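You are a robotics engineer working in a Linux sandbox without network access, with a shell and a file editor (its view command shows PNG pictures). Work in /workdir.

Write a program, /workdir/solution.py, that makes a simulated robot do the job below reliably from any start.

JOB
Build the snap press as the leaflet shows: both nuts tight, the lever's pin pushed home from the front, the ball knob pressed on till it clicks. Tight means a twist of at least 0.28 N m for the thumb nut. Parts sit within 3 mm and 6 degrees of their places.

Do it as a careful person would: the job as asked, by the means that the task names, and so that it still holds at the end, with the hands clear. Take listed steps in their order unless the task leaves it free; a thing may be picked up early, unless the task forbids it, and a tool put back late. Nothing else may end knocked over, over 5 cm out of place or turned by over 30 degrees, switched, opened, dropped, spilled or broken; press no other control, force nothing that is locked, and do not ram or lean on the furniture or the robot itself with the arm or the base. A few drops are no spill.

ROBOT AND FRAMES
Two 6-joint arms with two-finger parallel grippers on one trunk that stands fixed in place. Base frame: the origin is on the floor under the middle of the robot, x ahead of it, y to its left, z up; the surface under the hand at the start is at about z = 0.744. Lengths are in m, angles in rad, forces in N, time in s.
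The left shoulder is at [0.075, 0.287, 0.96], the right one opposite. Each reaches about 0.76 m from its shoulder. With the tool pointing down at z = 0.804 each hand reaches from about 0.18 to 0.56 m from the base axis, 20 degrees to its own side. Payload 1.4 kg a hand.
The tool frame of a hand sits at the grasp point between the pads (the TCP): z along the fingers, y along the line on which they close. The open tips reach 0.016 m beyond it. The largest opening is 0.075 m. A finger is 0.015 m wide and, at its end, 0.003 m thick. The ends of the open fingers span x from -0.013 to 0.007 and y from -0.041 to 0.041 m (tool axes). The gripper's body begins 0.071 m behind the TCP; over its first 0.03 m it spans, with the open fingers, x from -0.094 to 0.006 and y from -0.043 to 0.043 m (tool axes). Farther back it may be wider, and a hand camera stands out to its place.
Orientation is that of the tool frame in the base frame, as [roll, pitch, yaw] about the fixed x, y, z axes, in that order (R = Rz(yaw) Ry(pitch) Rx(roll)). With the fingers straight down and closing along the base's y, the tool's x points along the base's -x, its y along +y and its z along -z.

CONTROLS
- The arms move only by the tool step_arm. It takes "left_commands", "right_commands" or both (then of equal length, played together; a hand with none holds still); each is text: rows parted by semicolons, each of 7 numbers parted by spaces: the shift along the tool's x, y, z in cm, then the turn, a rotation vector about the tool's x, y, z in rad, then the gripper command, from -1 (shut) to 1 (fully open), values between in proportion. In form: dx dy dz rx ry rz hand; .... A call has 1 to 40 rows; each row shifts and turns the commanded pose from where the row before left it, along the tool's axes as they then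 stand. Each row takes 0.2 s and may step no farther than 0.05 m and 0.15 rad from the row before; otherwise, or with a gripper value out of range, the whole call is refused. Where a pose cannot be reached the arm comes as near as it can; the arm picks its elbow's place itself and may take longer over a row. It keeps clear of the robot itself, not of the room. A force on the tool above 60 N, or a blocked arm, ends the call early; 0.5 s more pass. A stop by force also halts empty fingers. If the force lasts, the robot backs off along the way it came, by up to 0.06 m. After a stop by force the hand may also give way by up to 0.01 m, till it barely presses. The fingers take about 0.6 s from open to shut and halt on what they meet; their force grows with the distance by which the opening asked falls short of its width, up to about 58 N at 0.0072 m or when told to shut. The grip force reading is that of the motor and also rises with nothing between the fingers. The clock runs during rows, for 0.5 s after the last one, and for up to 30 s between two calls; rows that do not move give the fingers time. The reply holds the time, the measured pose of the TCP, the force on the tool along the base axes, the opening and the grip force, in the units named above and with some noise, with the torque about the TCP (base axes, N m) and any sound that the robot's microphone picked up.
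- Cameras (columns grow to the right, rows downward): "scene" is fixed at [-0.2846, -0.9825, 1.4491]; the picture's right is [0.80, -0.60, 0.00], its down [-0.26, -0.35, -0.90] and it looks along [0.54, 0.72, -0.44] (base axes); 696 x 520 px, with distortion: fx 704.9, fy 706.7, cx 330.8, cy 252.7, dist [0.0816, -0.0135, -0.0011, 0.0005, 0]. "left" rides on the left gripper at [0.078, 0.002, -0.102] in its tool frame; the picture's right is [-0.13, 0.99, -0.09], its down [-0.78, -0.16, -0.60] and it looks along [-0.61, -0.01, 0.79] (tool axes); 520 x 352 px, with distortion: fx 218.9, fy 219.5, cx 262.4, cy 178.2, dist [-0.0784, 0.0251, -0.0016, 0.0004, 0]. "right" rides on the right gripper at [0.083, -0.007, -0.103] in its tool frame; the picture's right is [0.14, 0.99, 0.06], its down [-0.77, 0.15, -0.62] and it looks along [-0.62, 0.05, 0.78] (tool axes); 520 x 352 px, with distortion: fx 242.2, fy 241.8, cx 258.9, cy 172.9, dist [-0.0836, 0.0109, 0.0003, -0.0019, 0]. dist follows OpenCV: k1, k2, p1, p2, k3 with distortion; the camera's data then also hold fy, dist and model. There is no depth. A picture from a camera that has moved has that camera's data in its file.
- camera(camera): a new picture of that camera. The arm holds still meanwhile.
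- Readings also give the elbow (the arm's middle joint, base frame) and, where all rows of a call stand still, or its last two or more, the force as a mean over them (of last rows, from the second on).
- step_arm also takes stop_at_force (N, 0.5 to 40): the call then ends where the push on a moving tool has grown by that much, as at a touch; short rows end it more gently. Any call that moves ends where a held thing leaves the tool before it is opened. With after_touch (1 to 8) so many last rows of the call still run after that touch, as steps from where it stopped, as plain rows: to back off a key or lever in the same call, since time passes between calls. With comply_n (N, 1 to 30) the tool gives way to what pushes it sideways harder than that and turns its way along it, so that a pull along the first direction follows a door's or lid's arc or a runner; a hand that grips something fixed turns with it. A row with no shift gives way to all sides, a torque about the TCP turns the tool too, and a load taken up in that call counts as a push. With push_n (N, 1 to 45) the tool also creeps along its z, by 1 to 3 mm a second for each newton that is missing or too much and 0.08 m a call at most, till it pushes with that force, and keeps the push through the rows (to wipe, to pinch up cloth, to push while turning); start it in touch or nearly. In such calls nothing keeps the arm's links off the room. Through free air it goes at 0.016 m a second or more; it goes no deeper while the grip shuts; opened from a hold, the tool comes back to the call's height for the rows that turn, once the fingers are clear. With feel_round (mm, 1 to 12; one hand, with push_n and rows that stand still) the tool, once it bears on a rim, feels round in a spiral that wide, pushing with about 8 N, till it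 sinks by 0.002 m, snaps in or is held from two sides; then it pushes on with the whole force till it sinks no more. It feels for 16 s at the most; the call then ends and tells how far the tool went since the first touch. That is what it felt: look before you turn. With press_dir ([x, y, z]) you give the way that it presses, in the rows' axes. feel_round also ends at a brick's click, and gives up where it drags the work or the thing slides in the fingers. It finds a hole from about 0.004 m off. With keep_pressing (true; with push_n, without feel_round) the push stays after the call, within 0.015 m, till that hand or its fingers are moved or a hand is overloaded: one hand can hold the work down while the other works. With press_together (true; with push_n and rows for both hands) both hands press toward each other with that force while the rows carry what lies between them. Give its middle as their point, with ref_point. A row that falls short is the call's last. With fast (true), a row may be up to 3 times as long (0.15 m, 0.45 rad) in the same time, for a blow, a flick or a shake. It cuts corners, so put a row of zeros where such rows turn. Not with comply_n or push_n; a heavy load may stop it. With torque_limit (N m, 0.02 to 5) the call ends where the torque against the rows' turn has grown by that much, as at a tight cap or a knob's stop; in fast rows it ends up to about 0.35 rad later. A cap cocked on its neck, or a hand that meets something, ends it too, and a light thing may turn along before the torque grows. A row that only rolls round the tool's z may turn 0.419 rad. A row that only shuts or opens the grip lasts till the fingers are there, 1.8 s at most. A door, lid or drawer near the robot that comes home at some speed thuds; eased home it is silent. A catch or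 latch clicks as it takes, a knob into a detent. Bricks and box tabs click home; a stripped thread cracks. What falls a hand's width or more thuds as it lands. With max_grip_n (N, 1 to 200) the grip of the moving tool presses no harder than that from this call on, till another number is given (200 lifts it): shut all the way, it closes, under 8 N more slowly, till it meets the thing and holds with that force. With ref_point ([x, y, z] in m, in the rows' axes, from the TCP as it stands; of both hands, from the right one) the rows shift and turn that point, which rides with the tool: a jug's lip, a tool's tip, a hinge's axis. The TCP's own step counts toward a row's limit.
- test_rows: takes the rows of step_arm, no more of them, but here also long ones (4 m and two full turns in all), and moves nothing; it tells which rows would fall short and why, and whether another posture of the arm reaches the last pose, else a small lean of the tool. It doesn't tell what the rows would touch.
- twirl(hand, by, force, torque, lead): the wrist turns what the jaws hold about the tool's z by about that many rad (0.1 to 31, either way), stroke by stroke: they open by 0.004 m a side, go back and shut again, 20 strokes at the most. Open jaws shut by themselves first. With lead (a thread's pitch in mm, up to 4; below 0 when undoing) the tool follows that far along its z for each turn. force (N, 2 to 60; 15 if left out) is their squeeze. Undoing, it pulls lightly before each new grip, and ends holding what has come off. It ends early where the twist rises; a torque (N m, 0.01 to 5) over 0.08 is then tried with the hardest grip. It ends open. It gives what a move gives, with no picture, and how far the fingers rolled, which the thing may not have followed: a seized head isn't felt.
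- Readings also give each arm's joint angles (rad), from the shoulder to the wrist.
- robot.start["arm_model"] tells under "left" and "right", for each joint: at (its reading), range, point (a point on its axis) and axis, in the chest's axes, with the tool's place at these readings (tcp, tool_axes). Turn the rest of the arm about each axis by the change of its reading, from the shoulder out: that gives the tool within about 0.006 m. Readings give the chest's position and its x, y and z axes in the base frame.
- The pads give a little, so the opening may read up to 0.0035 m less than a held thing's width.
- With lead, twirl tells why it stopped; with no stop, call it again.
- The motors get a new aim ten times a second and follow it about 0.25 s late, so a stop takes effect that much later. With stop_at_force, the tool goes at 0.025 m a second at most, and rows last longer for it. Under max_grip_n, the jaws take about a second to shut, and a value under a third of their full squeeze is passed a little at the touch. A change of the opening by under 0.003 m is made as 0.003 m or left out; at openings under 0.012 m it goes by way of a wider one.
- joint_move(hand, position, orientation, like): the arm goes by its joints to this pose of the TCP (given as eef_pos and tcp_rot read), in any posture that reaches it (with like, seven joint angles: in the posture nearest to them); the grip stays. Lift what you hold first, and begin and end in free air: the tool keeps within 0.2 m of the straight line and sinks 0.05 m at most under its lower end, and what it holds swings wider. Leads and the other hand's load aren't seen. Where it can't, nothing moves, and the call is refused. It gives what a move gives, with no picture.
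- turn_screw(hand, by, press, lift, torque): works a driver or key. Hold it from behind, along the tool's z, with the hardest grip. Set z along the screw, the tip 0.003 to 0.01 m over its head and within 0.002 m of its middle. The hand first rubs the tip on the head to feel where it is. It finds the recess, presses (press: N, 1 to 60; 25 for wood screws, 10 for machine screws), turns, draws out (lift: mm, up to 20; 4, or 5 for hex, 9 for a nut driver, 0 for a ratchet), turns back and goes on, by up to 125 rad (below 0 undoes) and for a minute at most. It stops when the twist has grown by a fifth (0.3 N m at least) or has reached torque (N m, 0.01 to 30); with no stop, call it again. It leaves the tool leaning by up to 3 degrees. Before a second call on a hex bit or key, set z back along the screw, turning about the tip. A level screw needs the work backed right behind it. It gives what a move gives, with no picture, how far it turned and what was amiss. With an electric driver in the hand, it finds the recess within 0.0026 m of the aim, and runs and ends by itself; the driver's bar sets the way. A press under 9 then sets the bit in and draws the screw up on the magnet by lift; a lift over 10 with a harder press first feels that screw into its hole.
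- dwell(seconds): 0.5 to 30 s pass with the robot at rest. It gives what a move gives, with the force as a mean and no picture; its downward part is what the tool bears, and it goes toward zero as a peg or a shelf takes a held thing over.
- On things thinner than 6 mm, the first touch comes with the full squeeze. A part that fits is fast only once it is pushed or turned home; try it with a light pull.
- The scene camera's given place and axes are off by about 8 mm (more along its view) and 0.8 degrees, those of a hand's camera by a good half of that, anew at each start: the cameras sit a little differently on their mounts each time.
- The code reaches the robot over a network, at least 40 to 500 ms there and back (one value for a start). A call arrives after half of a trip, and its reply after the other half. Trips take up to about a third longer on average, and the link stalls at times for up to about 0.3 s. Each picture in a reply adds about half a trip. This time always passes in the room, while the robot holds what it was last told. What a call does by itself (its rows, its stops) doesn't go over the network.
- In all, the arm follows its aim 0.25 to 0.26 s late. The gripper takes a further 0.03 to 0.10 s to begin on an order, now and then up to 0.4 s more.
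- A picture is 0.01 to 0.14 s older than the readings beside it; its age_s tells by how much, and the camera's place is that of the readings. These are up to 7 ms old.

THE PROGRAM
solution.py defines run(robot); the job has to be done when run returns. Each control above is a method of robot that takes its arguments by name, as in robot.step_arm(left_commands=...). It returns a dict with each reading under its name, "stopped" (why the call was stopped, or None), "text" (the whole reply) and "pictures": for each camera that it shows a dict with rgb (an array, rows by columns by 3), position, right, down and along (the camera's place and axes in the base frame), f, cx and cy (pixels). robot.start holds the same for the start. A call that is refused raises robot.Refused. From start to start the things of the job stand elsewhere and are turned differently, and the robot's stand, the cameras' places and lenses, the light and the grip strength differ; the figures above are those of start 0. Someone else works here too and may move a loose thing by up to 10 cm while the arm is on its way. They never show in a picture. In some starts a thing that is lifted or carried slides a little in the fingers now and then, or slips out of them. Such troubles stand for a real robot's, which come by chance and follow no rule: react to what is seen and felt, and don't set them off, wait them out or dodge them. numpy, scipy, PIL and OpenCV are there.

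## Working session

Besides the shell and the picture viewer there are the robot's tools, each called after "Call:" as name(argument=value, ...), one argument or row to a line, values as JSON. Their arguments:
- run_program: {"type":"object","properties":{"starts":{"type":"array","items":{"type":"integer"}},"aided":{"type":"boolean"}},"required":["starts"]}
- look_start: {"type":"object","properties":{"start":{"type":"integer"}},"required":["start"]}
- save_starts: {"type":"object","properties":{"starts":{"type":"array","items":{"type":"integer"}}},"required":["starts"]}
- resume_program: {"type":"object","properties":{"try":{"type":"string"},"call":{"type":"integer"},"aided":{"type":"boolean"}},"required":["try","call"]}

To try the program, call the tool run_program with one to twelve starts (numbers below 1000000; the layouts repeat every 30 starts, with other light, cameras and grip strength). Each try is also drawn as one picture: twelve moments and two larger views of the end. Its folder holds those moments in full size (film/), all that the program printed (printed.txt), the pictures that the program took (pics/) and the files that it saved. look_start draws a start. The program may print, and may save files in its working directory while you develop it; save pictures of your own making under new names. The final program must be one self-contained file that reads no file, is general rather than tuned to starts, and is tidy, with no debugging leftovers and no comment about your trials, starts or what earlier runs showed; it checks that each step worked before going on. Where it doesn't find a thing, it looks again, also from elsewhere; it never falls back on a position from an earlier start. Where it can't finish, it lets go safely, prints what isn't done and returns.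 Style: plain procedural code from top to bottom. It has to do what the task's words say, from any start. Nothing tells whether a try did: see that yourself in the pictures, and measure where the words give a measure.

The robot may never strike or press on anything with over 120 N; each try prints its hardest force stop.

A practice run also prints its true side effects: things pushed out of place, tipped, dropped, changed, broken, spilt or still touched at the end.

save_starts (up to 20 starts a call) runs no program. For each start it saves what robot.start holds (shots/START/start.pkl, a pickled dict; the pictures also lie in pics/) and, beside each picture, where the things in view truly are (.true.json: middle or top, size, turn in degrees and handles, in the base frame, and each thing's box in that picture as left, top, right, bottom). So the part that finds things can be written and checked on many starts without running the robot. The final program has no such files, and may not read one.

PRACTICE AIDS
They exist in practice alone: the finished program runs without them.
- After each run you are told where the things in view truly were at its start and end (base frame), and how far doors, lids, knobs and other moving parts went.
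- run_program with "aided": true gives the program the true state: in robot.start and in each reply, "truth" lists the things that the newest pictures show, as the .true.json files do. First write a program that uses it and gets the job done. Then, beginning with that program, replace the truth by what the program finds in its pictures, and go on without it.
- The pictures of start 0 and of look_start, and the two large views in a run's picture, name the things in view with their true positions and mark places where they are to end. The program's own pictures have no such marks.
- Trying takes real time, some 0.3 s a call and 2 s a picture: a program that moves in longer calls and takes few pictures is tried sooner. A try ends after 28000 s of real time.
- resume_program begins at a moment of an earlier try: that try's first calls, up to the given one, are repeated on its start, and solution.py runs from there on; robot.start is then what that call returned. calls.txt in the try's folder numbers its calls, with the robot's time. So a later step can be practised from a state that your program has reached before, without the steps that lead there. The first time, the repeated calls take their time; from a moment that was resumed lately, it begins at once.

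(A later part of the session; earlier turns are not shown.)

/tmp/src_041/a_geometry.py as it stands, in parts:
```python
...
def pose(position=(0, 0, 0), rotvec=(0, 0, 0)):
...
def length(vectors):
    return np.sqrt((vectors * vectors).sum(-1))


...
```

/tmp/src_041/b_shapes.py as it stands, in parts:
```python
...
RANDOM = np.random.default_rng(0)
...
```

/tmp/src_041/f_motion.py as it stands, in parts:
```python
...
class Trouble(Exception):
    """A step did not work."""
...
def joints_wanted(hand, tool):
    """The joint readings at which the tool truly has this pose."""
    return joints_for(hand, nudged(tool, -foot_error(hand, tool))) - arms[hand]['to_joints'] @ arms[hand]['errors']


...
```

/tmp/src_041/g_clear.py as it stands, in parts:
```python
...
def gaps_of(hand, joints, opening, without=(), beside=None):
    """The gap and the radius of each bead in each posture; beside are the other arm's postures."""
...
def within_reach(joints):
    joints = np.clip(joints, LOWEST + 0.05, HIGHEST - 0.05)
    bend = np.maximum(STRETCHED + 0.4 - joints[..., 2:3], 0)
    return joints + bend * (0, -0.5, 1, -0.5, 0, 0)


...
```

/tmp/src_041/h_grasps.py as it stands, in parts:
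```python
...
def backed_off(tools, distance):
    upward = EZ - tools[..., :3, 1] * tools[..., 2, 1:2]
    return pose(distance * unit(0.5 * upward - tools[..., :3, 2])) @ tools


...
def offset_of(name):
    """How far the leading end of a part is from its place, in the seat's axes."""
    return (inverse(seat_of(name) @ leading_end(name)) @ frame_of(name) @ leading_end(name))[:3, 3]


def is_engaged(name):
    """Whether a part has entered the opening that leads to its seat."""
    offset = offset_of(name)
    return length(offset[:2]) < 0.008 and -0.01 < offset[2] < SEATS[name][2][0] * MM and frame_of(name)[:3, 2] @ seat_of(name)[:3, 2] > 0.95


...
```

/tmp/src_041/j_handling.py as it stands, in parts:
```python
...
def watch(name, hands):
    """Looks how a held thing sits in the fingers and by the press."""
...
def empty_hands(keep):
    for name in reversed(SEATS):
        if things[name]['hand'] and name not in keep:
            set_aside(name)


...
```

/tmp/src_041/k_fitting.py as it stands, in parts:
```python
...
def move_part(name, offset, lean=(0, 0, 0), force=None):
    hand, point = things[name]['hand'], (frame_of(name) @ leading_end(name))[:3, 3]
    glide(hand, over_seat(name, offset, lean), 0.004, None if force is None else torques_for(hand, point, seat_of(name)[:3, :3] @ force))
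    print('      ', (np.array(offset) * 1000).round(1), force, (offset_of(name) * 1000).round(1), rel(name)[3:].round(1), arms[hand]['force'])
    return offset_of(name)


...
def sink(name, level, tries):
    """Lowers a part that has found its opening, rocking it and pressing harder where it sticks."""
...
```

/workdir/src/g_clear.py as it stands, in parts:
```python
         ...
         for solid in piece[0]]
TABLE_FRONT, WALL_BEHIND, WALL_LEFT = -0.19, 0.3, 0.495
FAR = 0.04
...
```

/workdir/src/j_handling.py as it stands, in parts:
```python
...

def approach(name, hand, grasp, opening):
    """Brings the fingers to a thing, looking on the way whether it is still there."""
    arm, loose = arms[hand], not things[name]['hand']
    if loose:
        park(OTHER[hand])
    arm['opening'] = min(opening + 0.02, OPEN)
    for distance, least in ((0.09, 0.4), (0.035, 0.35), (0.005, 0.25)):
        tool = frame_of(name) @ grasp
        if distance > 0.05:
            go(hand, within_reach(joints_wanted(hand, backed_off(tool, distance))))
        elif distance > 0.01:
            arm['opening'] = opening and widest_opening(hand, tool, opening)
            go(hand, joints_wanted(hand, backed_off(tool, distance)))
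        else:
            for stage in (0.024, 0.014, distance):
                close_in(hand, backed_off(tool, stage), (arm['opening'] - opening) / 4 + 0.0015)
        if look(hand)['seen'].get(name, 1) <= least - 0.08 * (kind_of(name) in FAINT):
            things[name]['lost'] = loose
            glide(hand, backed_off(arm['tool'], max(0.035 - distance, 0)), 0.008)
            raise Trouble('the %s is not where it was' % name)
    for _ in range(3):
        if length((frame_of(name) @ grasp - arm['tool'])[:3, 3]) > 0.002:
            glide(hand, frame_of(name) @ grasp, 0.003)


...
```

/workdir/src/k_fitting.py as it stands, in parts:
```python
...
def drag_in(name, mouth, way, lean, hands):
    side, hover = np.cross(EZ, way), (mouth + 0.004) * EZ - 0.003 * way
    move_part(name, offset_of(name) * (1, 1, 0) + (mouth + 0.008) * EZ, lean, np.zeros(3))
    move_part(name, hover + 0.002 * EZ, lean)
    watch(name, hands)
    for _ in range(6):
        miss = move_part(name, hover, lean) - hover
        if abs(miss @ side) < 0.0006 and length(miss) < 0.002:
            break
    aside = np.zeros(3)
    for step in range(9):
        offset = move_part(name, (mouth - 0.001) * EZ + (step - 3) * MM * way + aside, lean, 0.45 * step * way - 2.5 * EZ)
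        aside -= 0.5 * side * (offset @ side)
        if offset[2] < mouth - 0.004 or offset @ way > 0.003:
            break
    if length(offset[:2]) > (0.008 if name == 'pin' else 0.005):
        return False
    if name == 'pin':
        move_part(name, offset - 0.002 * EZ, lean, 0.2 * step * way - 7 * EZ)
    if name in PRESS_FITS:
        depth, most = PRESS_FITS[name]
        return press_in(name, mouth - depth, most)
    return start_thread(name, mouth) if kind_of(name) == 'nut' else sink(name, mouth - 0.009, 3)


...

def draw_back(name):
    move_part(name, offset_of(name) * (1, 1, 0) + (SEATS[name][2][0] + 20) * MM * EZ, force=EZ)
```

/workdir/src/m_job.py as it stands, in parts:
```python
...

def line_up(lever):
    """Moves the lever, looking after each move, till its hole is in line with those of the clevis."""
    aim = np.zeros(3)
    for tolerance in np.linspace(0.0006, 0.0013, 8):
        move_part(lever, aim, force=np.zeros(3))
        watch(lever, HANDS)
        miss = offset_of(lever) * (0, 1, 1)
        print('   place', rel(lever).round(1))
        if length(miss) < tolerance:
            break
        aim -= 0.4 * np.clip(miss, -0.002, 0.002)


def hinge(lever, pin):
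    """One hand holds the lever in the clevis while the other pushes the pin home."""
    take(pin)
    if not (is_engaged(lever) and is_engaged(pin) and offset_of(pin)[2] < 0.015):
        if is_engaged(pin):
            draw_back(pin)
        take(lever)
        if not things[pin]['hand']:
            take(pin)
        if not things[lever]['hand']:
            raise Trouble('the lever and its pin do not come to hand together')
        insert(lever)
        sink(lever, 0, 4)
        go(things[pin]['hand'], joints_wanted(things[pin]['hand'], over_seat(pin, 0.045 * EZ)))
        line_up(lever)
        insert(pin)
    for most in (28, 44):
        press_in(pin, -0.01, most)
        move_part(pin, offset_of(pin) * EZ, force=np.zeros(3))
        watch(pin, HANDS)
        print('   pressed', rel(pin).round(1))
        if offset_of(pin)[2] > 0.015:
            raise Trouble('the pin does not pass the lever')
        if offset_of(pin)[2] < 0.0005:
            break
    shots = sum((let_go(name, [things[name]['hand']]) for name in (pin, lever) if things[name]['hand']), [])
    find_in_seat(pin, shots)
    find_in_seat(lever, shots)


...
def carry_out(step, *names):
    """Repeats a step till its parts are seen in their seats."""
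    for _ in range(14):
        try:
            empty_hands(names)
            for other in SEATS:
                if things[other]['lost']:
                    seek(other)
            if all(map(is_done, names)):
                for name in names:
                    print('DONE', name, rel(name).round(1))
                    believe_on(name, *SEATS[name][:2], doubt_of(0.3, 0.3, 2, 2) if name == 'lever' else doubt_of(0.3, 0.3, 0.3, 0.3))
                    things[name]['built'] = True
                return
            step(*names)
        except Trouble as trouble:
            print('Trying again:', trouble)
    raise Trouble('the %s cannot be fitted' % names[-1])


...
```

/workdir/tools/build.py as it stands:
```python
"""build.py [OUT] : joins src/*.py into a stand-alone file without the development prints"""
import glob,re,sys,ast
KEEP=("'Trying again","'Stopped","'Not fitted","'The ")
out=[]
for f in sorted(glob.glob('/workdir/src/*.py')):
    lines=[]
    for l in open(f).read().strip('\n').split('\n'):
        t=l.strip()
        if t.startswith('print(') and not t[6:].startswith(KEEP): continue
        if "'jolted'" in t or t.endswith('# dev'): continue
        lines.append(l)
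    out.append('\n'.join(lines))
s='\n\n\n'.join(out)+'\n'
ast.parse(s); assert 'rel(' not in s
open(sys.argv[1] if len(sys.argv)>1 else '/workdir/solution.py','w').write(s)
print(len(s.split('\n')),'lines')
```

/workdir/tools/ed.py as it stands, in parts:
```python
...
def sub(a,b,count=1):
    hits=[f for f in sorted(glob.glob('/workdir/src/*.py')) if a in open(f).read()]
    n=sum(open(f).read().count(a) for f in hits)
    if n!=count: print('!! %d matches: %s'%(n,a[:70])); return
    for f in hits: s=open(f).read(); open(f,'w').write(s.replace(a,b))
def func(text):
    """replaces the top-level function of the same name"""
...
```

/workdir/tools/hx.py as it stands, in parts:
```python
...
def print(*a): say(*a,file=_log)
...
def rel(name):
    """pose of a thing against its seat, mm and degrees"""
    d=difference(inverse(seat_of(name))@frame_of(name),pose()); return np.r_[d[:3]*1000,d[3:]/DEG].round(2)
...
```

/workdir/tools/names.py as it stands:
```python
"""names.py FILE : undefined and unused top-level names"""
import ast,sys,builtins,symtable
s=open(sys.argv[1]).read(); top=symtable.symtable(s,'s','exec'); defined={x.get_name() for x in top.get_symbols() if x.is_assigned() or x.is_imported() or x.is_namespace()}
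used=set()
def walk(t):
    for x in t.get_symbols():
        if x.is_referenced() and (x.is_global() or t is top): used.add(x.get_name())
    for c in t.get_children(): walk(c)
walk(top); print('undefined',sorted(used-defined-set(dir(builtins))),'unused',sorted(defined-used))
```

```bash
cd /workdir; cat tools/nuts.py; ls runs | tail -40 | tr '\n' ' '; grep -h "entered nut" runs/04[01]_*/log.txt | awk '{print $NF}' | sort | uniq -c; grep -h "nut . does not go in" runs/04[01]_*/log.txt | wc -l; sed -n 1,75p src/h_grasps.py
```

```text
import glob,re,sys,numpy as np
def nums(s): return np.array([float(x) for x in s.split()])
for d in sorted(sum((glob.glob('/workdir/runs/%s*'%a) for a in sys.argv[1:]),[])):
    cur=None; rows=[]; out=[]
    for l in open(d+'/log.txt'):
        if l.startswith('CHECKPOINT'):
            cur='nut' in l and l.split()[4]; rows=[]
            if cur: out.append('N%s:'%cur)
        if not cur: continue
        m=re.findall(r'\[(.*?)\]',l)
        if l.startswith('       [') and len(m)==5:
            r=[nums(x) for x in m]; rows.append(r)
            if r[1][2]>1.5 and len(rows)>4:
                dr=[x for x in rows[:-4] if x[1][2]==-2.5][-9:]; lo=rows[-2]
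                out.append('%.0f>%.1f(%d,r%.1f)+%.1f/%.0f'%(max(x[2][2] for x in dr),lo[2][2],len(dr),np.hypot(*lo[2][:2]),r[2][2]-lo[2][2],r[4][2])); rows=[]
        if l.startswith('entered'): out.append('OK')
    print(d[14:].replace('_start',''),' '.join(out)[:420])
037_start38 037_start41 037_start44 038_start30 038_start32 038_start35 038_start36 038_start37 038_start40 038_start42 038_start47 038_start51 038_start53 038_start55 038_start59 039_start0 040_start30 040_start35 040_start37 040_start39 040_start40 040_start43 040_start44 040_start45 040_start46 040_start49 040_start50 040_start53 041_start30 041_start37 041_start40 041_start48 041_start49 041_start52 041_start54 041_start56 041_start57 041_start58 041_start64 041_start66      32 1
      9 2
      1 4
      1 6
8
# ---------------------------------------------------------------- grasps

PAD = 0.01
ROUND = turn(EZ, np.arange(0, 360, 15))
TWO_WAYS = turn(EZ, [0, 180])
# For each kind: the turns that leave it as it is, and its pinches as (point in mm, closing axis, width, cost).
PINCHES = {
    'die table': (TWO_WAYS, [((0, y, 10), EX, 52, abs(y) / 60) for y in (0, 14, -14, 28, -28)]
                  + [((x, 28.2, z), EY, 27.5, z / 16) for x, z in ((0, 10.5), (3.5, 12), (-3.5, 12))]),
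    'lower die': (ROUND, [((0, 0, 9.5), EX, 22, 0), ((0, 0, 5), EX, 22, 0.5), ((0, 0, 12), EX, 22, 0.5), ((0, 0, -9), EX, 11.5, 1)]),
    'fence': (TWO_WAYS, [((0, y, 23), EX, 16, abs(y) / 60) for y in (0, 16, -16, 32, -32)]
              + [((0, y, 13.5), EZ, 27, 0.5) for y in (0, 25)]),
    'spring': (ROUND, [((0, 0, 36), EX, 20.4, 0), ((0, 0, 43), EX, 20.4, 0.3)]),
    'guide bar': (TWO_WAYS, [((0, y, z), EX, 30, abs(y) / 60 + z / 30) for y in (0, 20, -20, 40, -40) for z in (4, 10)]
                  + [((0, y, 6), EZ, 12, 1) for y in (18, -18)]),
    'ram': (ROUND, [((0, 0, 42), EX, 12, 0), ((0, 0, 54), EX, 12, 0.3), ((0, 3, 36), EX, 12, 0.6)]),
    'head': (pose()[None], [((0, y, z), EX, 30, abs(y + 5) / 60 + z / 60) for y in (-45, -25, -5, 15, 35) for z in (4, 10)]
             + [((0, -25, 46), EX, 24, 0.2)] + [((x, -25, 51), EY, 24, 0.2 + abs(x) / 20) for x in (0, 6, -6)]
             + [((0, y, 7), EZ, 14, 0.6) for y in (10, 30)]),
    'nut': (ROUND, [((0, 0, 10), EX, 28, 0)]),
    'lever': (turn(EY, [0, 180]), [((0, y, 0), axis, width, abs(y - 62) / 80) for y in (45, 62, 80, 98) for axis, width in ((EX, 10), (EZ, 18))]),
    'pin': (ROUND, [((0, 0, 9.5), EX, 17.5, 0), ((0, 0, 12.5), EX, 17.5, 0.5), ((0, 0, -17), EX, 7.6, 2)]),
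    'knob': (ROUND, [((0, 0, 11.5), EX, 33.2, 0), ((0, 0, 14), EX, 33.2, 0.4)]),
}
# For each part, in the leaflet's order: what it sits on, its place there, and the heights over
# that place (mm) at which it has to find an opening on its way down.
SEATS = {
    'die table': ('base', shift(z=17), (14,)),
    'lower die': ('base', shift(z=31), (13,)),
    'fence': ('base', shift(39, 0, 17), (18,)),
    'spring 1': ('base', shift(0, 70, 17), (110, 85)),
    'spring 2': ('base', shift(0, -70, 17), (110, 85)),
    'guide bar': ('base', shift(z=67), (60, 35)),
    'ram': ('guide bar', shift(z=12), (26,)),
    'head': ('base', shift(z=102), (39, 25)),
    'nut 1': ('base', shift(0, 70, 116), (12,)),
    'nut 2': ('base', shift(0, -70, 116), (12,)),
    'lever': ('head', pose(PIVOT), (20,)),
    'pin': ('head', pose(PIVOT) @ shift(x=-12) @ turn(EY, -90), (27,)),
    'knob': ('lever', shift(y=138) @ turn(EX, -90), (20,)),
}
ON_PEGS = {'lower die': 13, 'ram': 26, 'pin': 27, 'spring': 6, 'nut': 6}
NEVER_STAND = {'lower die': 68, 'ram': 94, 'pin': 90}
HINGE_HANDS = {'lever': 'left', 'pin': 'right'}
JAW_PLAY = 0.005
PASSING = 12
SWIVELS = (0, 10, -10, 20, -20, 30, -30, 45, -45, 55, -55)
SKEWS = {'die table': (SWIVELS, (0,)), 'fence': (SWIVELS, (0, 14, -14, 26, -26))}


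def fingers_clear(name, hand, tools, openings):
    """How far the open gripper keeps from a thing at these poses in its frame."""
    size = things[name]['size'] * MM
    centres, radii = gripper_beads(hand, openings)
    return (distance_to(things[name]['shape']['solids'], apply(tools, centres) / size) * size - radii).min(1)


def grasps_of(name, hand):
    """Tool poses in the thing's frame, with their widths and costs."""
    size = things[name]['size'] * MM
    symmetries, pinches = PINCHES[kind_of(name)]
    which, flip, tilt = grid(range(len(pinches)), (0,) if symmetries is ROUND else (0, 180), np.arange(0, 360, 7.5))
    points, axes, widths, costs = [np.array(column, float)[which] for column in zip(*pinches)]
    tools = pose(points * size, np.cross(EY, axes) * np.pi / 2) @ turn(EZ, flip) @ turn(EY, tilt) @ shift(z=-PAD)
    free = fingers_clear(name, hand, tools, widths * size + 2 * JAW_PLAY) > 0.001
    return tools[free], widths[free] * size, costs[free]


def backed_off(tools, distance):
    upward = EZ - tools[..., :3, 1] * tools[..., 2, 1:2]
    return pose(distance * unit(0.5 * upward - tools[..., :3, 2])) @ tools


def rest_posture(hand):
    return arms[hand]['joints'] if any(map(is_engaged, held_by(hand))) else PARKED[hand]
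```

```bash
cd /workdir; python tools/nuts.py 041; cat tools/trk.py; sed -n 75,247p src/h_grasps.py
```

```text
04130 N1: 14>13.1(9,r3.7)+17.1/-1 12>12.5(9,r0.6)+7.0/-0 14>12.6(9,r1.0)+5.6/-1 13>13.4(9,r4.0)+18.4/-1 12>12.2(9,r1.6)+-1.3/-5 OK N2: 12>11.4(9,r2.2)+-0.6/-5 OK
04137 N1: 12>10.5(9,r0.7)+-1.5/-5 OK N2: 13>11.7(9,r3.0)+6.8/-0 13>10.5(9,r0.8)+-0.1/-2 OK
04140 N1: 12>10.5(6,r0.7)+-0.2/-5 OK N2: 4>3.3(2,r1.9)+14.0/-1 6>4.7(4,r3.0)+15.0/0 4>-6.1(2,r13.0)+18.4/0 13>10.9(9,r2.0)+-0.5/-2 OK
04148 N1: 14>13.0(9,r4.1)+9.7/1 12>7.8(9,r1.2)+0.1/-5 OK N2: 12>8.4(9,r0.4)+0.1/-5 OK
04149 N1: 12>9.7(9,r1.4)+0.1/-6 OK N2: 12>9.3(9,r1.0)+-0.1/-6 OK
04152 N1: 12>7.8(9,r0.5)+-0.1/-9 OK N2: 11>7.4(9,r0.6)+0.0/-5 OK
04154 N1: 12>9.7(9,r2.4)+0.4/-6 OK N2: 13>11.0(9,r0.5)+0.4/-4 OK
04156 N1: 12>8.8(9,r0.9)+0.6/-4 OK N2: 12>11.8(9,r1.4)+0.4/-6 OK
04157 N1: 13>8.9(9,r1.0)+0.2/-6 OK N2: 13>8.8(9,r0.3)+0.0/-8 OK
04158 N1: 13>8.9(9,r0.7)+-0.3/-5 OK N2: 12>8.4(9,r1.3)+-0.4/-9 OK
04164 N1: 13>13.0(6,r3.7)+23.6/-1 13>8.4(9,r0.3)+0.0/-7 OK N2: 14>11.0(9,r1.4)+11.9/-0 13>9.1(9,r0.8)+0.0/-6 OK
04166 N1: 13>8.9(9,r1.0)+0.2/-6 OK N2: 12>8.5(9,r0.6)+0.2/-7 OK
"""trk.py RUN FROM TO [width]: compact tracks of part moves"""
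import re,sys,numpy as np
def nums(s): return np.array([float(x) for x in s.split()])
n=0; out=[]; a,b=int(sys.argv[2]),int(sys.argv[3]); last=None
for l in open('/workdir/runs/%s/log.txt'%sys.argv[1]):
    w=l.split()
    if w and w[0] in('look','CHECKPOINT'): n=int(w[1])
    if n>b: break
    if n<a: continue
    m=re.findall(r'\[(.*?)\]',l)
    if l.startswith('       [') and len(m)==5:
        r=[nums(x) for x in m]; p='%.0f,%.0f,%.1f'%tuple(r[2]); p=p.replace('-0,','0,')
        if r[1][2]==-2.5:
            if not r[1][:2].any() and np.abs(r[3][:2]).max()>3: out.append('\n%d D(%.0f,%.0f)'%(n,*r[3][:2]))
            out.append(p)
        elif r[1][2]>0: out.append('UP%.1f'%r[2][2])
        else: out.append('%.0fN:%s'%(abs(r[1][2]),p))
    elif w and w[0] in('entered','Trying','slid?','confirm','tighten','place'): out.append('\n'+re.sub(r' +',' ',l.strip())[:90])
print(' '.join(out)[:int(sys.argv[4]) if len(sys.argv)>4 else 2500])
    return arms[hand]['joints'] if any(map(is_engaged, held_by(hand))) else PARKED[hand]


def postures_meanwhile(hand, name):
    """Where an arm is while the other brings a part to its seat: at rest, or at the hinge with its other part."""
    for held in set(held_by(hand)) - {name}:
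        return joints_wanted(hand, over_seat(held, np.outer((0, 0.03), EZ)))
    if name == 'lever' and hand == HINGE_HANDS['pin']:
        (costs,), (tools,) = costs_at('pin', hand, seat_of('pin')[None], np.zeros(3), *grasps_of('pin', hand)[:2])
        return joints_wanted(hand, tools[[costs.argmin()]])
    return rest_posture(hand)[None]


def cost_of(name, hand, tools, openings, lifts, beside=None):
    """How hard it is to reach tool poses with open fingers, and to raise the thing by lifts from there."""
    ease = np.minimum((0.3 - tools[:, 2, 2]) * 5, 1)
    beside = rest_posture(OTHER[hand])[None] if beside is None else beside
    stages = [tools, backed_off(tools, 0.035), pose(lifts) @ tools]
    possible = np.flatnonzero(ease > 0)
    for stage in stages:
        ease[possible] = np.minimum(ease[possible], room_to_move(joints_wanted(hand, stage[possible])) / 0.15)
        possible = np.flatnonzero(ease > 0)
    for stage in stages:
        for part in np.array_split(possible, len(possible) // 1500 + 1) if len(possible) else ():
            gaps, radii = gaps_of(hand, joints_wanted(hand, stage[part]), openings[part], [name] + held_by(hand), beside)
            ease[part] = np.minimum(ease[part], (gaps / np.minimum(radii, 0.015)).min(1))
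        possible = np.flatnonzero(ease > 0)
    facing = (tools[:, :2, 0] * unit(tools[:, :2, 3] - FOOT[hand][:2])).sum(1)
    return np.where(ease > 0, 0.5 / np.maximum(ease, 0.01) - 0.5 + 0.6 * (1 + tools[:, 2, 2]) + 0.1 * (1 + facing), np.inf)


def costs_at(name, hand, frames, rise, grasps, widths, beside=None):
    """The cost of each grasp with the thing at each frame, and the tool poses that go with it."""
    tools = (frames[:, None] @ PINCHES[kind_of(name)][0])[:, None] @ grasps[:, None]
    openings = np.broadcast_to(widths[:, None] + 2 * JAW_PLAY, tools.shape[:3])
    costs = cost_of(name, hand, tools.reshape(-1, 4, 4), openings.ravel(), rise, beside).reshape(tools.shape[:3])
    for tried in things[name]['tried']:
        costs += 1.5 * ((np.abs(tools - tried) * (1, 1, 1, 10)).max((-2, -1)) < 0.3)
    return costs.min(2), np.take_along_axis(tools, costs.argmin(2)[..., None, None, None], 2)[:, :, 0]


def seat_of(name):
    return placed(*SEATS[name][:2])


def leading_end(name):
    return scaled(shift(z=things[name]['shape']['low'][2]), things[name]['size'])


def offset_of(name):
    """How far the leading end of a part is from its place, in the seat's axes."""
    return (inverse(seat_of(name) @ leading_end(name)) @ frame_of(name) @ leading_end(name))[:3, 3]


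def is_engaged(name):
    """Whether a part has entered the opening that leads to its seat."""
    offset = offset_of(name)
    return length(offset[:2]) < 0.008 and -0.01 < offset[2] < SEATS[name][2][0] * MM and frame_of(name)[:3, 2] @ seat_of(name)[:3, 2] > 0.95


def costs_at_seat(name, hand, grasps, widths):
    seat, rise = seat_of(name), (SEATS[name][2][0] + 10) * MM
    costs, tools = costs_at(name, hand, seat[None], seat[:3, 2] * rise, grasps, widths, postures_meanwhile(OTHER[hand], name))
    return costs[0] + (0 if HINGE_HANDS.get(name, hand) == hand else np.inf), tools[0]


def lift_for(name):
    return EZ * (ON_PEGS.get(kind_of(name), 0) + 15) * MM * (not is_engaged(name))


def resting_places(name):
    """Frames in which the thing could be set down on a free part of the table."""
    kind, thing = kind_of(name), things[name]
    count = len(PINCHES[kind][0])
    x, y = grid(np.arange(-0.14, 0.15, 0.02), np.arange(-0.46, 0.45, 0.02))
    x, y = x + RANDOM.uniform(-0.01, 0.01, len(x)), y + RANDOM.uniform(-0.01, 0.01, len(x))
    up, yaws = frame_of(name)[2, :3], turn(EZ, np.arange(0, 360, 30))
    if kind in NEVER_STAND:
        stances = list(yaws @ turn(EX, NEVER_STAND[kind]))
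    else:
        stances = list(yaws[:12 if kind == 'lever' else -(-12 // count)])
        stances += list(yaws @ turn(EY, -90 * np.sign(up[0]))) * bool(abs(up[0]) > 0.8 and count < 3)
    places = []
    for rest in np.array(stances) @ pose(-thing['shape']['middle'] * MM):
        frames = frame_of('base') @ shift(x, y, -thing_beads(name, rest)[0][:, 2].min()) @ rest
        centres, radii = thing_beads(name, frames)
        room = np.minimum(gaps_to_room(centres, radii, [name], floor=False), apply(inverse(frame_of('base')), centres)[..., 0] - TABLE_FRONT).min(1)
        reach = np.sort([length(frames[:, :2, 3] - at[:2]) for at in FOOT.values()], 0)
        merit = np.where(room > 0.012, 8 * room - np.abs(reach[0] - 0.38) - 0.5 * np.abs(reach[1] - 0.38), -1)
        places += list(frames[best_apart(merit, np.c_[x, y] / 0.06, 8 if len(stances) == 1 else 3)])
    return np.array(places).reshape(-1, 4, 4)


def onward_costs(name, regrasp, aside=False):
    """For each hand its grasps, their widths and what it costs to reach the seat with them; also
    resting places and what it costs to reach the seat from these."""
    options, places = {}, resting_places(name) if regrasp else np.zeros((0, 4, 4))
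    for hand in HANDS:
        grasps, widths, costs = grasps_of(name, hand)
        if set(held_by(hand)) <= {name}:
            options[hand] = dict(grasps=grasps, widths=widths, own=costs, onward=2 * (costs + costs_at_seat(name, hand, grasps, widths)[0]))
    from_place = np.full(len(places), np.inf)
    if len(places):
        at_place = {hand: costs_at(name, hand, places, 0.02 * EZ, option['grasps'], option['widths'])[0] for hand, option in options.items()}
        for toll in (0, 0, np.inf if aside else 0):
            from_place = 2 + np.min([(at_place[hand] + option['onward']).min(1) for hand, option in options.items()], 0)
            for hand, option in options.items():
                option['onward'] = np.minimum(option['onward'] + toll, option['own'] + (at_place[hand] + from_place[:, None]).min(0))
    return options, places, from_place


def first_hold(name, hand, option, swivels=(0,), leans=(0,)):
    """A hand's best hold on a thing where it lies. Fingers that come askew turn the thing into line as they shut."""
    frame, symmetries = frame_of(name), PINCHES[kind_of(name)][0]
    which, turned, swivel, lean = grid(range(len(option['grasps'])), range(len(symmetries)), swivels, leans)
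    grasps, widths, skew = symmetries[turned] @ option['grasps'][which], option['widths'][which], np.hypot(swivel, lean) * DEG
    tools = frame @ grasps @ shift(z=PAD)
    turns = (np.outer(swivel, EZ) + lean[:, None] * np.cross(tools[:, :3, 1], EZ)) * DEG
    tools = nudged(tools, np.c_[0 * turns, turns]) @ shift(z=-PAD)
    openings = np.minimum((widths + 2 * JAW_PLAY + 0.02 * np.sin(skew)) / np.cos(skew), OPEN)
    deeper = shift(z=widths / 2 * np.tan(np.abs(lean) * DEG))
    tools, grasps = tools @ deeper, grasps @ deeper
    costs = cost_of(name, hand, tools, openings, lift_for(name)) + option['onward'][which] + 6 * skew
    for best in np.argsort(costs):
        entry = inverse(frame) @ tools[best]
        swung = gaps_to_room(*thing_beads(name, np.array([frame, tools[best] @ inverse(grasps[best])])), [name], floor=False).min(1)
        if not skew[best] or np.isinf(costs[best]) or fingers_clear(name, hand, entry, openings[best]) > 0.0015 and swung[1] > min(swung[0], 0.002):
            return dict(cost=costs[best], hand=hand, grasp=grasps[best], width=widths[best], entry=entry, opening=openings[best])


def choose_grasp(name, aside=False):
    """The hold that best begins a thing's way to its seat; aside, that way leads by a resting place."""
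    for regrasp in (aside, True):
        options = onward_costs(name, regrasp, aside)[0]
        options, skews = (with_passing(options), SKEWS.get(name, ())) if regrasp else (options, ())
        hold = min((first_hold(name, hand, option, *skews) for hand, option in options.items()), key=lambda hold: hold['cost'])
        if hold['cost'] < 3 or regrasp:
            return hold


def with_passing(options):
    """The options if the part may also be passed to the other hand in the air."""
    rest = {hand: min(options[hand]['onward'].min(), 16) if hand in options else 6 for hand in HANDS}
    return {hand: dict(option, onward=np.minimum(option['onward'], PASSING + option['own'] + rest[OTHER[hand]]))
            for hand, option in options.items()}


def meeting(name):
    """The posture in which a held part is best offered to the other hand, and that hand's hold on it."""
    giver, held, count = things[name]['hand'], things[name]['frame'], 40000
    taker, symmetries = OTHER[giver], PINCHES[kind_of(name)][0]
    option = with_passing(onward_costs(name, True)[0])[taker]
    which, turned = grid(range(len(option['grasps'])), range(len(symmetries)))
    grasps, widths = symmetries[turned] @ option['grasps'][which], option['widths'][which]
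    ((fingers,), radii), (others, _) = gripper_beads(giver, arms[giver]['width'] + JAW_PLAY), gripper_beads(taker, widths + 3 * JAW_PLAY)
    apart = np.array([(cdist(centres, fingers) - radii - radii[:, None]).min() for centres in apply(held @ grasps, others)])
    costs = np.where(apart > 0.002, option['onward'][which] + 0.02 / np.clip(apart, 0.002, 0.015), 1000)
    picks = RANDOM.choice(np.argsort(costs)[:max((costs < 1000).sum(), 1)], count)
    given = pose(RANDOM.uniform((0.28, -0.1, 0.95), (0.46, 0.1, 1.15), (count, 3)))
    given = given @ pointing(*RANDOM.uniform((-120, 0, -110), (120, 105, 110), (count, 3)).T)
    taken = given @ held @ grasps[picks]
    offers, takes = [joints_wanted(hand, np.stack([tools, backed_off(tools, 0.035)], 1)) for hand, tools in ((giver, given), (taker, taken))]
    room = np.minimum(room_to_move(offers), room_to_move(takes)).min(1)
    costs = np.where(room > 0.05, costs[picks] + 0.3 / np.clip(room, 0.05, 0.4), 1000)
    for k in np.argsort(costs)[:min((costs < 1000).sum(), 400)]:
        hold = dict(hand=taker, grasp=grasps[picks[k]], entry=grasps[picks[k]], width=widths[picks[k]], opening=widths[picks[k]] + 3 * JAW_PLAY)
        gaps, sizes = gaps_of(taker, takes[k], hold['opening'], [name], offers[k])
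        if (gaps > 0.5 * sizes - 0.003).all() and gaps_to_room(*arm_beads(giver, offers[k], arms[giver]['width'])).min() > 0.02:
            print('meeting', name, giver, costs[k].round(1), option['onward'][which][picks[k]].round(1), (apart[picks[k]] * 1000).round(1), room[k].round(2))
            return offers[k, 0], hold
    return None, None
```

```bash
cd /workdir/tools; cat ed.py; python - <<'E'
from ed import *
import inspect
print(inspect.signature(sub), inspect.signature(func))
E
```

```text
import glob
def sub(a,b,count=1):
    hits=[f for f in sorted(glob.glob('/workdir/src/*.py')) if a in open(f).read()]
    n=sum(open(f).read().count(a) for f in hits)
    if n!=count: print('!! %d matches: %s'%(n,a[:70])); return
    for f in hits: s=open(f).read(); open(f,'w').write(s.replace(a,b))
def func(text):
    """replaces the top-level function of the same name"""
    import re
    text=text.strip('\n')+'\n\n\n'; name=re.match(r'def (\w+)',text).group(1)
    for f in sorted(glob.glob('/workdir/src/*.py')):
        s=open(f).read(); m=re.search(r'^def %s\(.*?(?=^\S|\Z)'%name,s,re.S|re.M)
        if m: open(f,'w').write(s[:m.start()]+text+s[m.end():]); return
    print('!! no function',name)
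(a, b, count=1) (text)
```

```bash
cd /workdir/tools; python - <<'E'
from ed import *
func('''
def line_up(lever):
    """Moves the lever, looking after each move, till its hole is in line with those of the clevis."""
    aim = np.zeros(3)
    for tolerance in np.linspace(0.0006, 0.0013, 8):
        move_part(lever, aim, force=np.zeros(3))
        watch(lever, HANDS)
        miss = offset_of(lever) * (0, 1, 1)
        print('   place', rel(lever).round(1))
        if length(miss) < tolerance:
            break
        if miss[2] > 0.004:
            sink(lever, 0.001, 6)
        else:
            aim -= 0.4 * np.clip(miss, -0.002, 0.002)
    if length(miss) > 0.0025:
        draw_back(lever)
        raise Trouble('the lever does not go home')
''')
sub("""    if not (is_engaged(lever) and is_engaged(pin) and offset_of(pin)[2] < 0.015):""",
    """    if not (length(offset_of(lever)) < 0.006 and is_engaged(pin) and offset_of(pin)[2] < 0.015):""")
sub("for most in (28, 44):","for most in (28, 40):")
func('''
def draw_back(name):
    """Draws a part out of its seat, pulling harder while it sticks."""
    level = (SEATS[name][2][0] + 20) * MM
    for pull in range(1, 20, 3):
        if move_part(name, offset_of(name) * (1, 1, 0) + level * EZ, force=pull * EZ)[2] > level - 0.014:
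            break
''')
sub("""    if length(offset[:2]) > (0.008 if name == 'pin' else 0.005):""",
    """    if length(offset[:2]) > (0.008 if name == 'pin' or offset[2] < mouth - 0.004 else 0.005):""")
sub("-0.19, 0.3, 0.495","-0.19, 0.3, 0.487")
sub('''def approach(name, hand, grasp, opening):''','''def first_view(hand, tool):
    """A posture some way behind a grasp in which the arm keeps clear of the room."""
    shifts = RANDOM.normal(size=(60, 3)) * np.linspace(0, 0.03, 60)[:, None]
    views = within_reach(joints_wanted(hand, pose(shifts) @ backed_off(tool, 0.09)))
    gaps = gaps_of(hand, views, arms[hand]['opening'])[0].min(1)
    return views[np.argmax(np.minimum(gaps, 0.016) - 0.1 * length(shifts))]


def approach(name, hand, grasp, opening):''')
sub("go(hand, within_reach(joints_wanted(hand, backed_off(tool, distance))))","go(hand, first_view(hand, tool))")
sub('''    """Repeats a step till its parts are seen in their seats."""
    for _ in range(14):
        try:
            empty_hands(names)
''','''    """Repeats a step, now and then with a fresh grasp, till its parts are seen in their seats."""
    for attempt in range(14):
        try:
            empty_hands([name for name in names if attempt % 4 < 3 or is_engaged(name)])
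''')
E
cd /workdir; grep -n "'lever'" src/b_shapes.py; grep -n "PIVOT" src/*.py | head -3; cat tools/driver.py; cat tools/hx.py
```

```text
110:    'lever': shape('dark', box((-5, 5), (-9, 110), (-9, 9)), bore(4.2, (-5, 5), axis=EX),
src/b_shapes.py:90:PIVOT = (0, -24, 47)
src/b_shapes.py:108:                  bore(6.4, (0, 14)), bore(4.1, (-12, 12), PIVOT, EX), *[bore(4.4, (0, 14), at) for at in POSTS]),
src/h_grasps.py:38:    'lever': ('head', pose(PIVOT), (20,)),
import sys; sys.path.insert(0,'/workdir/tools')
from hx import *
def run(robot):
    begin(Rob(robot)); work(None,99)
"""dev harness: counts calls, saves annotated pictures and checkpoints"""
import os; os.environ['OMP_NUM_THREADS']='1'
import lib
from lib import *
_log=open('log.txt','w',1); say=print
def print(*a): say(*a,file=_log)
lib.print=print
class Rob:
    def __init__(s,r,n=0): s.r=r; s.n=n; s.start=r.start; s.Refused=r.Refused; s.truth={}; s.last=None
    def __getattr__(s,k):
        f=getattr(s.r,k)
        def g(**a):
            o=f(**a); s.n+=1; s.last=o
            for t in o.get('truth') or []: s.truth[t['name']]=t
            if k!='camera':
                ex=[l for l in o['text'].split('\n') if l and 'joints allow' not in l and not l.startswith(('time','left_','right_','chest','stops so far','head pan'))]
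                if ex or o['stopped']: print('   [%d]'%s.n,o['stopped'] or '',' | '.join(ex)[:300])
            return o
        return g
_look=lib.look
QUIET=[0]
def look(hand,names=None):
    s=_look(hand,names); n=state['robot'].n
    pickle.dump(dict(hand=hand,picture=state['robot'].last['pictures'][hand],readings=state['readings'],arms=arms,spread=np.float32(state['spread']),things={k:{a:b for a,b in t.items() if a!='shape'} for k,t in things.items()},seen=s['seen']),open('s%04d.pkl'%n,'wb'))
    if things: cv2.imwrite('a%04d%s.jpg'%(n,hand[0]),draw(s,2),[1,88])
    if not QUIET[0]: print('   look',n,hand[0],' '.join('%s%.0f%s'%(k[:2],v*100,'!'*int(s['jolted'][k])) for k,v in s['seen'].items()))
    return s
lib.look=look
def save(tag=''):
    n=state['robot'].n; print('CHECKPOINT',n,tag,'t=%.0f'%state['readings']['time'])
    pickle.dump((arms,{k:{a:b for a,b in t.items() if a!='shape'} for k,t in things.items()},{k:v for k,v in state.items() if k not in('robot','shots')}),open('c%d.pkl'%n,'wb'))
def restore(robot,run,n):
    a,t,s=pickle.load(open('/workdir/runs/%s/c%d.pkl'%(run,n),'rb')); arms.clear(); arms.update(a); things.clear(); things.update(t); state.update(s,robot=Rob(robot,n))
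    for k,t in things.items(): t['shape']=SHAPES[kind_of(k)]
    [t.setdefault('fast',False) for t in things.values()]; things['base']['built']=True
    old=[arms[h]['read'] for h in HANDS]
    if 'left_eef_pos' in robot.start: take_readings(robot.start)
    print('restored; differs',[np.round(length(o[:3,3]-arms[h]['read'][:3,3])*1000,1) for o,h in zip(old,HANDS)])
TN={'die table':'die table','fence':'edge fence','guide bar':'guide bar','head':'press head','lever':'press lever','knob':'ball knob','rack':'pin rack','peg board':'peg board','parts board':'parts board','spring':'return spring','nut':'thumb nut','lower die':'lower die','pin':'pivot pin','ram':'ram'}
def rel(name):
    """pose of a thing against its seat, mm and degrees"""
    d=difference(inverse(seat_of(name))@frame_of(name),pose()); return np.r_[d[:3]*1000,d[3:]/DEG].round(2)
lib.rel=rel; lib.save=save
def work(first,last):
    t0=time.time()
    try:
        if first is None: survey()
        for k,step in list(enumerate(STEPS))[first:last]:
            save('%d %s'%(k,step[-1])); carry_out(*step)
        if last>=len(STEPS): say('BUILT'); print('BUILT'); stand_clear('right'); stand_clear('left')
    except Trouble as e: say(e); print('STOPPED',e); save('stop'); stand_clear('right'); stand_clear('left')
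    except Exception:
        import traceback; say(traceback.format_exc()[-300:]); print('CRASH',traceback.format_exc())
    save('end'); say(round(time.time()-t0))
```

```bash
cd /workdir; python tools/build.py; python tools/names.py solution.py; wc -l solution.py; sed -n 1,40p solution.py; grep -n "print(" solution.py; nproc; df -h /workdir | tail -1
```

```text
2153 lines
undefined [] unused ['run', 'set_in']
2152 solution.py
"""Builds the snap press with two arms, guided by the hand cameras.

The parts are modelled by their edges. A Kalman filter fits these edges to every picture and so
keeps track of the parts and of the errors of the arms' readings. Grasps and paths are searched
against the same models. Poses are 4 x 4 matrices; shapes are given in mm, all else is in m.
"""
import itertools
import re

import cv2
import numpy as np
from scipy.spatial import ConvexHull
from scipy.spatial.distance import cdist
from scipy.spatial.transform import Rotation

HANDS = ('left', 'right')
OTHER = {'left': 'right', 'right': 'left'}
DEG = np.pi / 180
MM = 0.001
EX, EY, EZ = np.eye(3)

# ---------------------------------------------------------------- poses


def pose(position=(0, 0, 0), rotvec=(0, 0, 0)):
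    position, rotvec = np.broadcast_arrays(np.asarray(position, float), np.asarray(rotvec, float))
    out = np.zeros(position.shape[:-1] + (4, 4))
    out[..., :3, :3] = Rotation.from_rotvec(np.array(rotvec).reshape(-1, 3)).as_matrix().reshape(out[..., :3, :3].shape)
    out[..., :3, 3] = position
    out[..., 3, 3] = 1
    return out


def shift(x=0.0, y=0.0, z=0.0):
    return pose(np.stack(np.broadcast_arrays(x, y, z), -1))


def turn(axis, degrees):
    return pose(rotvec=np.asarray(degrees, float)[..., None] * DEG * axis)

2119:            print('Trying again:', trouble)
2134:            print('The %s hand is not clear yet: %s' % (hand, trouble))
2146:        print('The press is built.')
2148:        print('Stopped:', trouble)
2149:        print('Not fitted:', ', '.join(name for name in SEATS if not things.get(name, {}).get('built')))
2
/dev/vda        252G   14G   69G  17% /
```

Call:
run_program(
  starts=[61,62],
)

```text
start 61: the program ran to its end; ended at 1908 s after 1014 calls; force stops 0; side effects: none; picture: runs/042_start61/film.png
truly, at the start (base frame, m): die table middle [0.696, 0.461, 0.74], turned 12.0 degrees; edge fence middle [0.77, -0.101, 0.747], turned 31.0 degrees; lower die middle [0.593, -0.131, 0.768], turned 127.0 degrees; return spring middle [0.47, -0.046, 0.782], turned -81.0 degrees; return spring middle [0.486, -0.157, 0.782], turned -81.0 degrees; guide bar middle [0.33, 0.428, 0.758], turned -80.0 degrees; ram middle [0.574, -0.245, 0.787], turned 176.0 degrees; press head middle [0.4, 0.187, 0.772], turned -50.0 degrees; press lever middle [0.443, 0.444, 0.761], turned 126.0 degrees; pivot pin middle [0.583, -0.188, 0.763], turned -139.0 degrees; thumb nut middle [0.478, -0.102, 0.764], turned 85.0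 degrees; thumb nut middle [0.495, -0.212, 0.764], turned -119.0 degrees; ball knob middle [0.396, -0.119, 0.749], turned -78.0 degrees; cone spring middle [0.475, -0.435, 0.765], turned -102.0 degrees; tension disc middle [0.487, -0.381, 0.759], turned -102.0 degrees; tension nut middle [0.533, -0.448, 0.763], turned -102.0 degrees
truly, at the end (base frame, m): die table middle [0.504, 0.14, 0.758], turned -82.0 degrees; edge fence middle [0.543, 0.144, 0.765], turned -84.0 degrees; lower die middle [0.505, 0.14, 0.764], turned 156.0 degrees; return spring middle [0.511, 0.071, 0.776], turned -73.0 degrees; return spring middle [0.497, 0.209, 0.776], turned -42.0 degrees; guide bar middle [0.504, 0.14, 0.807], turned 96.0 degrees; ram middle [0.504, 0.14, 0.831], turned -138.0 degrees; press head middle [0.505, 0.139, 0.866], turned -84.0 degrees; press lever middle [0.5, 0.19, 0.883], turned 91.0 degrees; pivot pin middle [0.501, 0.115, 0.885], turned 95.0 degrees; thumb nut middle [0.497, 0.209, 0.858], turned -160.0 degrees; thumb nut middle [0.511, 0.07, 0.858], turned 8.0 degrees; ball knob middle [0.492, 0.268, 0.88], turned 3.0 degrees; tension disc middle [0.487, -0.381, 0.759], turned -102.0 degrees; cone spring middle [0.475, -0.435, 0.765], turned -102.0 degrees; parts board middle [0.437, 0.427, 0.743], turned -80.0 degrees
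Trying again: the fence is not where it was
The press is built.

start 62: the program ran to its end; ended at 2028 s after 1199 calls; force stops 0; side effects: none; picture: runs/042_start62/film.png
truly, at the start (base frame, m): die table middle [0.451, 0.172, 0.752], turned -159.0 degrees; edge fence middle [0.556, -0.412, 0.759], turned -179.0 degrees; lower die middle [0.55, -0.139, 0.78], turned -171.0 degrees; return spring middle [0.434, -0.124, 0.794], turned -70.0 degrees; return spring middle [0.472, -0.229, 0.794], turned -70.0 degrees; guide bar middle [0.388, 0.337, 0.769], turned -89.0 degrees; ram middle [0.583, -0.25, 0.799], turned -10.0 degrees; press head middle [0.614, 0.387, 0.774], turned -74.0 degrees; press lever middle [0.46, 0.355, 0.772], turned -89.0 degrees; pivot pin middle [0.567, -0.195, 0.775], turned -4.0 degrees; thumb nut middle [0.453, -0.176, 0.776], turned 80.0 degrees; thumb nut middle [0.491, -0.281, 0.776], turned 68.0 degrees; ball knob middle [0.381, -0.209, 0.761], turned -163.0 degrees; peg board middle [0.462, -0.202, 0.76], turned -70.0 degrees; pin rack middle [0.567, -0.195, 0.763], turned -74.0 degrees
truly, at the end (base frame, m): die table middle [0.508, 0.04, 0.77], turned 89.0 degrees; edge fence middle [0.547, 0.039, 0.777], turned 90.0 degrees; lower die middle [0.508, 0.04, 0.776], turned 170.0 degrees; return spring middle [0.508, 0.109, 0.788], turned -178.0 degrees; return spring middle [0.508, -0.03, 0.788], turned -2.0 degrees; guide bar middle [0.508, 0.04, 0.819], turned 90.0 degrees; ram middle [0.508, 0.039, 0.843], turned 34.0 degrees; press head middle [0.508, 0.04, 0.878], turned -91.0 degrees; press lever middle [0.508, 0.09, 0.894], turned 90.0 degrees; pivot pin middle [0.502, 0.016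, 0.896], turned -90.0 degrees; thumb nut middle [0.508, 0.11, 0.869], turned -69.0 degrees; thumb nut middle [0.508, -0.03, 0.869], turned -58.0 degrees; ball knob middle [0.508, 0.169, 0.89], turned 2.0 degrees; parts board middle [0.468, 0.339, 0.754], turned -89.0 degrees; peg board middle [0.461, -0.202, 0.76], turned -70.0 degrees; tension disc middle [0.508, -0.478, 0.77], turned -117.0 degrees
Trying again: the fence slipped out
Trying again: the nut 2 is not where it was
Trying again: the pin does not pass the lever
The press is built.
```

View /workdir/runs/042_start62/film.png

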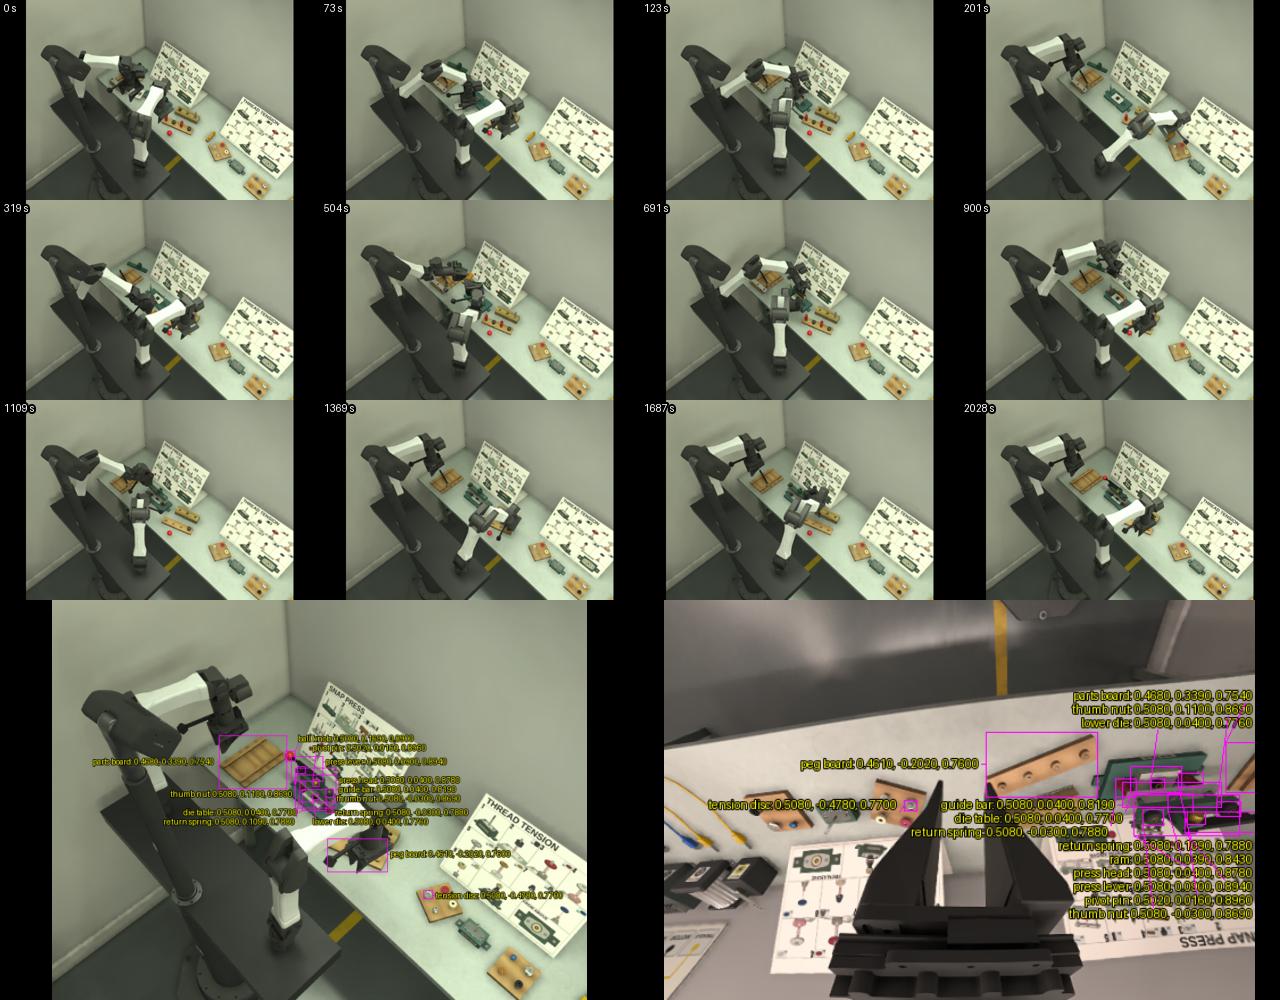

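```bash
cd /workdir; cp solution.py /workdir/solution_042.txt; rm -rf /tmp/src_042; cp -r src /tmp/src_042; ls runs/042_start62 | head; ls runs/042_start62/film; cp tools/driver.py solution.py
```

```text
calls.txt
film
film.png
pics
printed.txt
solution.py
00_0s.png
01_73s.png
02_123s.png
03_201s.png
04_319s.png
05_504s.png
06_691s.png
07_900s.png
08_1109s.png
09_1369s.png
10_1687s.png
11_2028s.png
```

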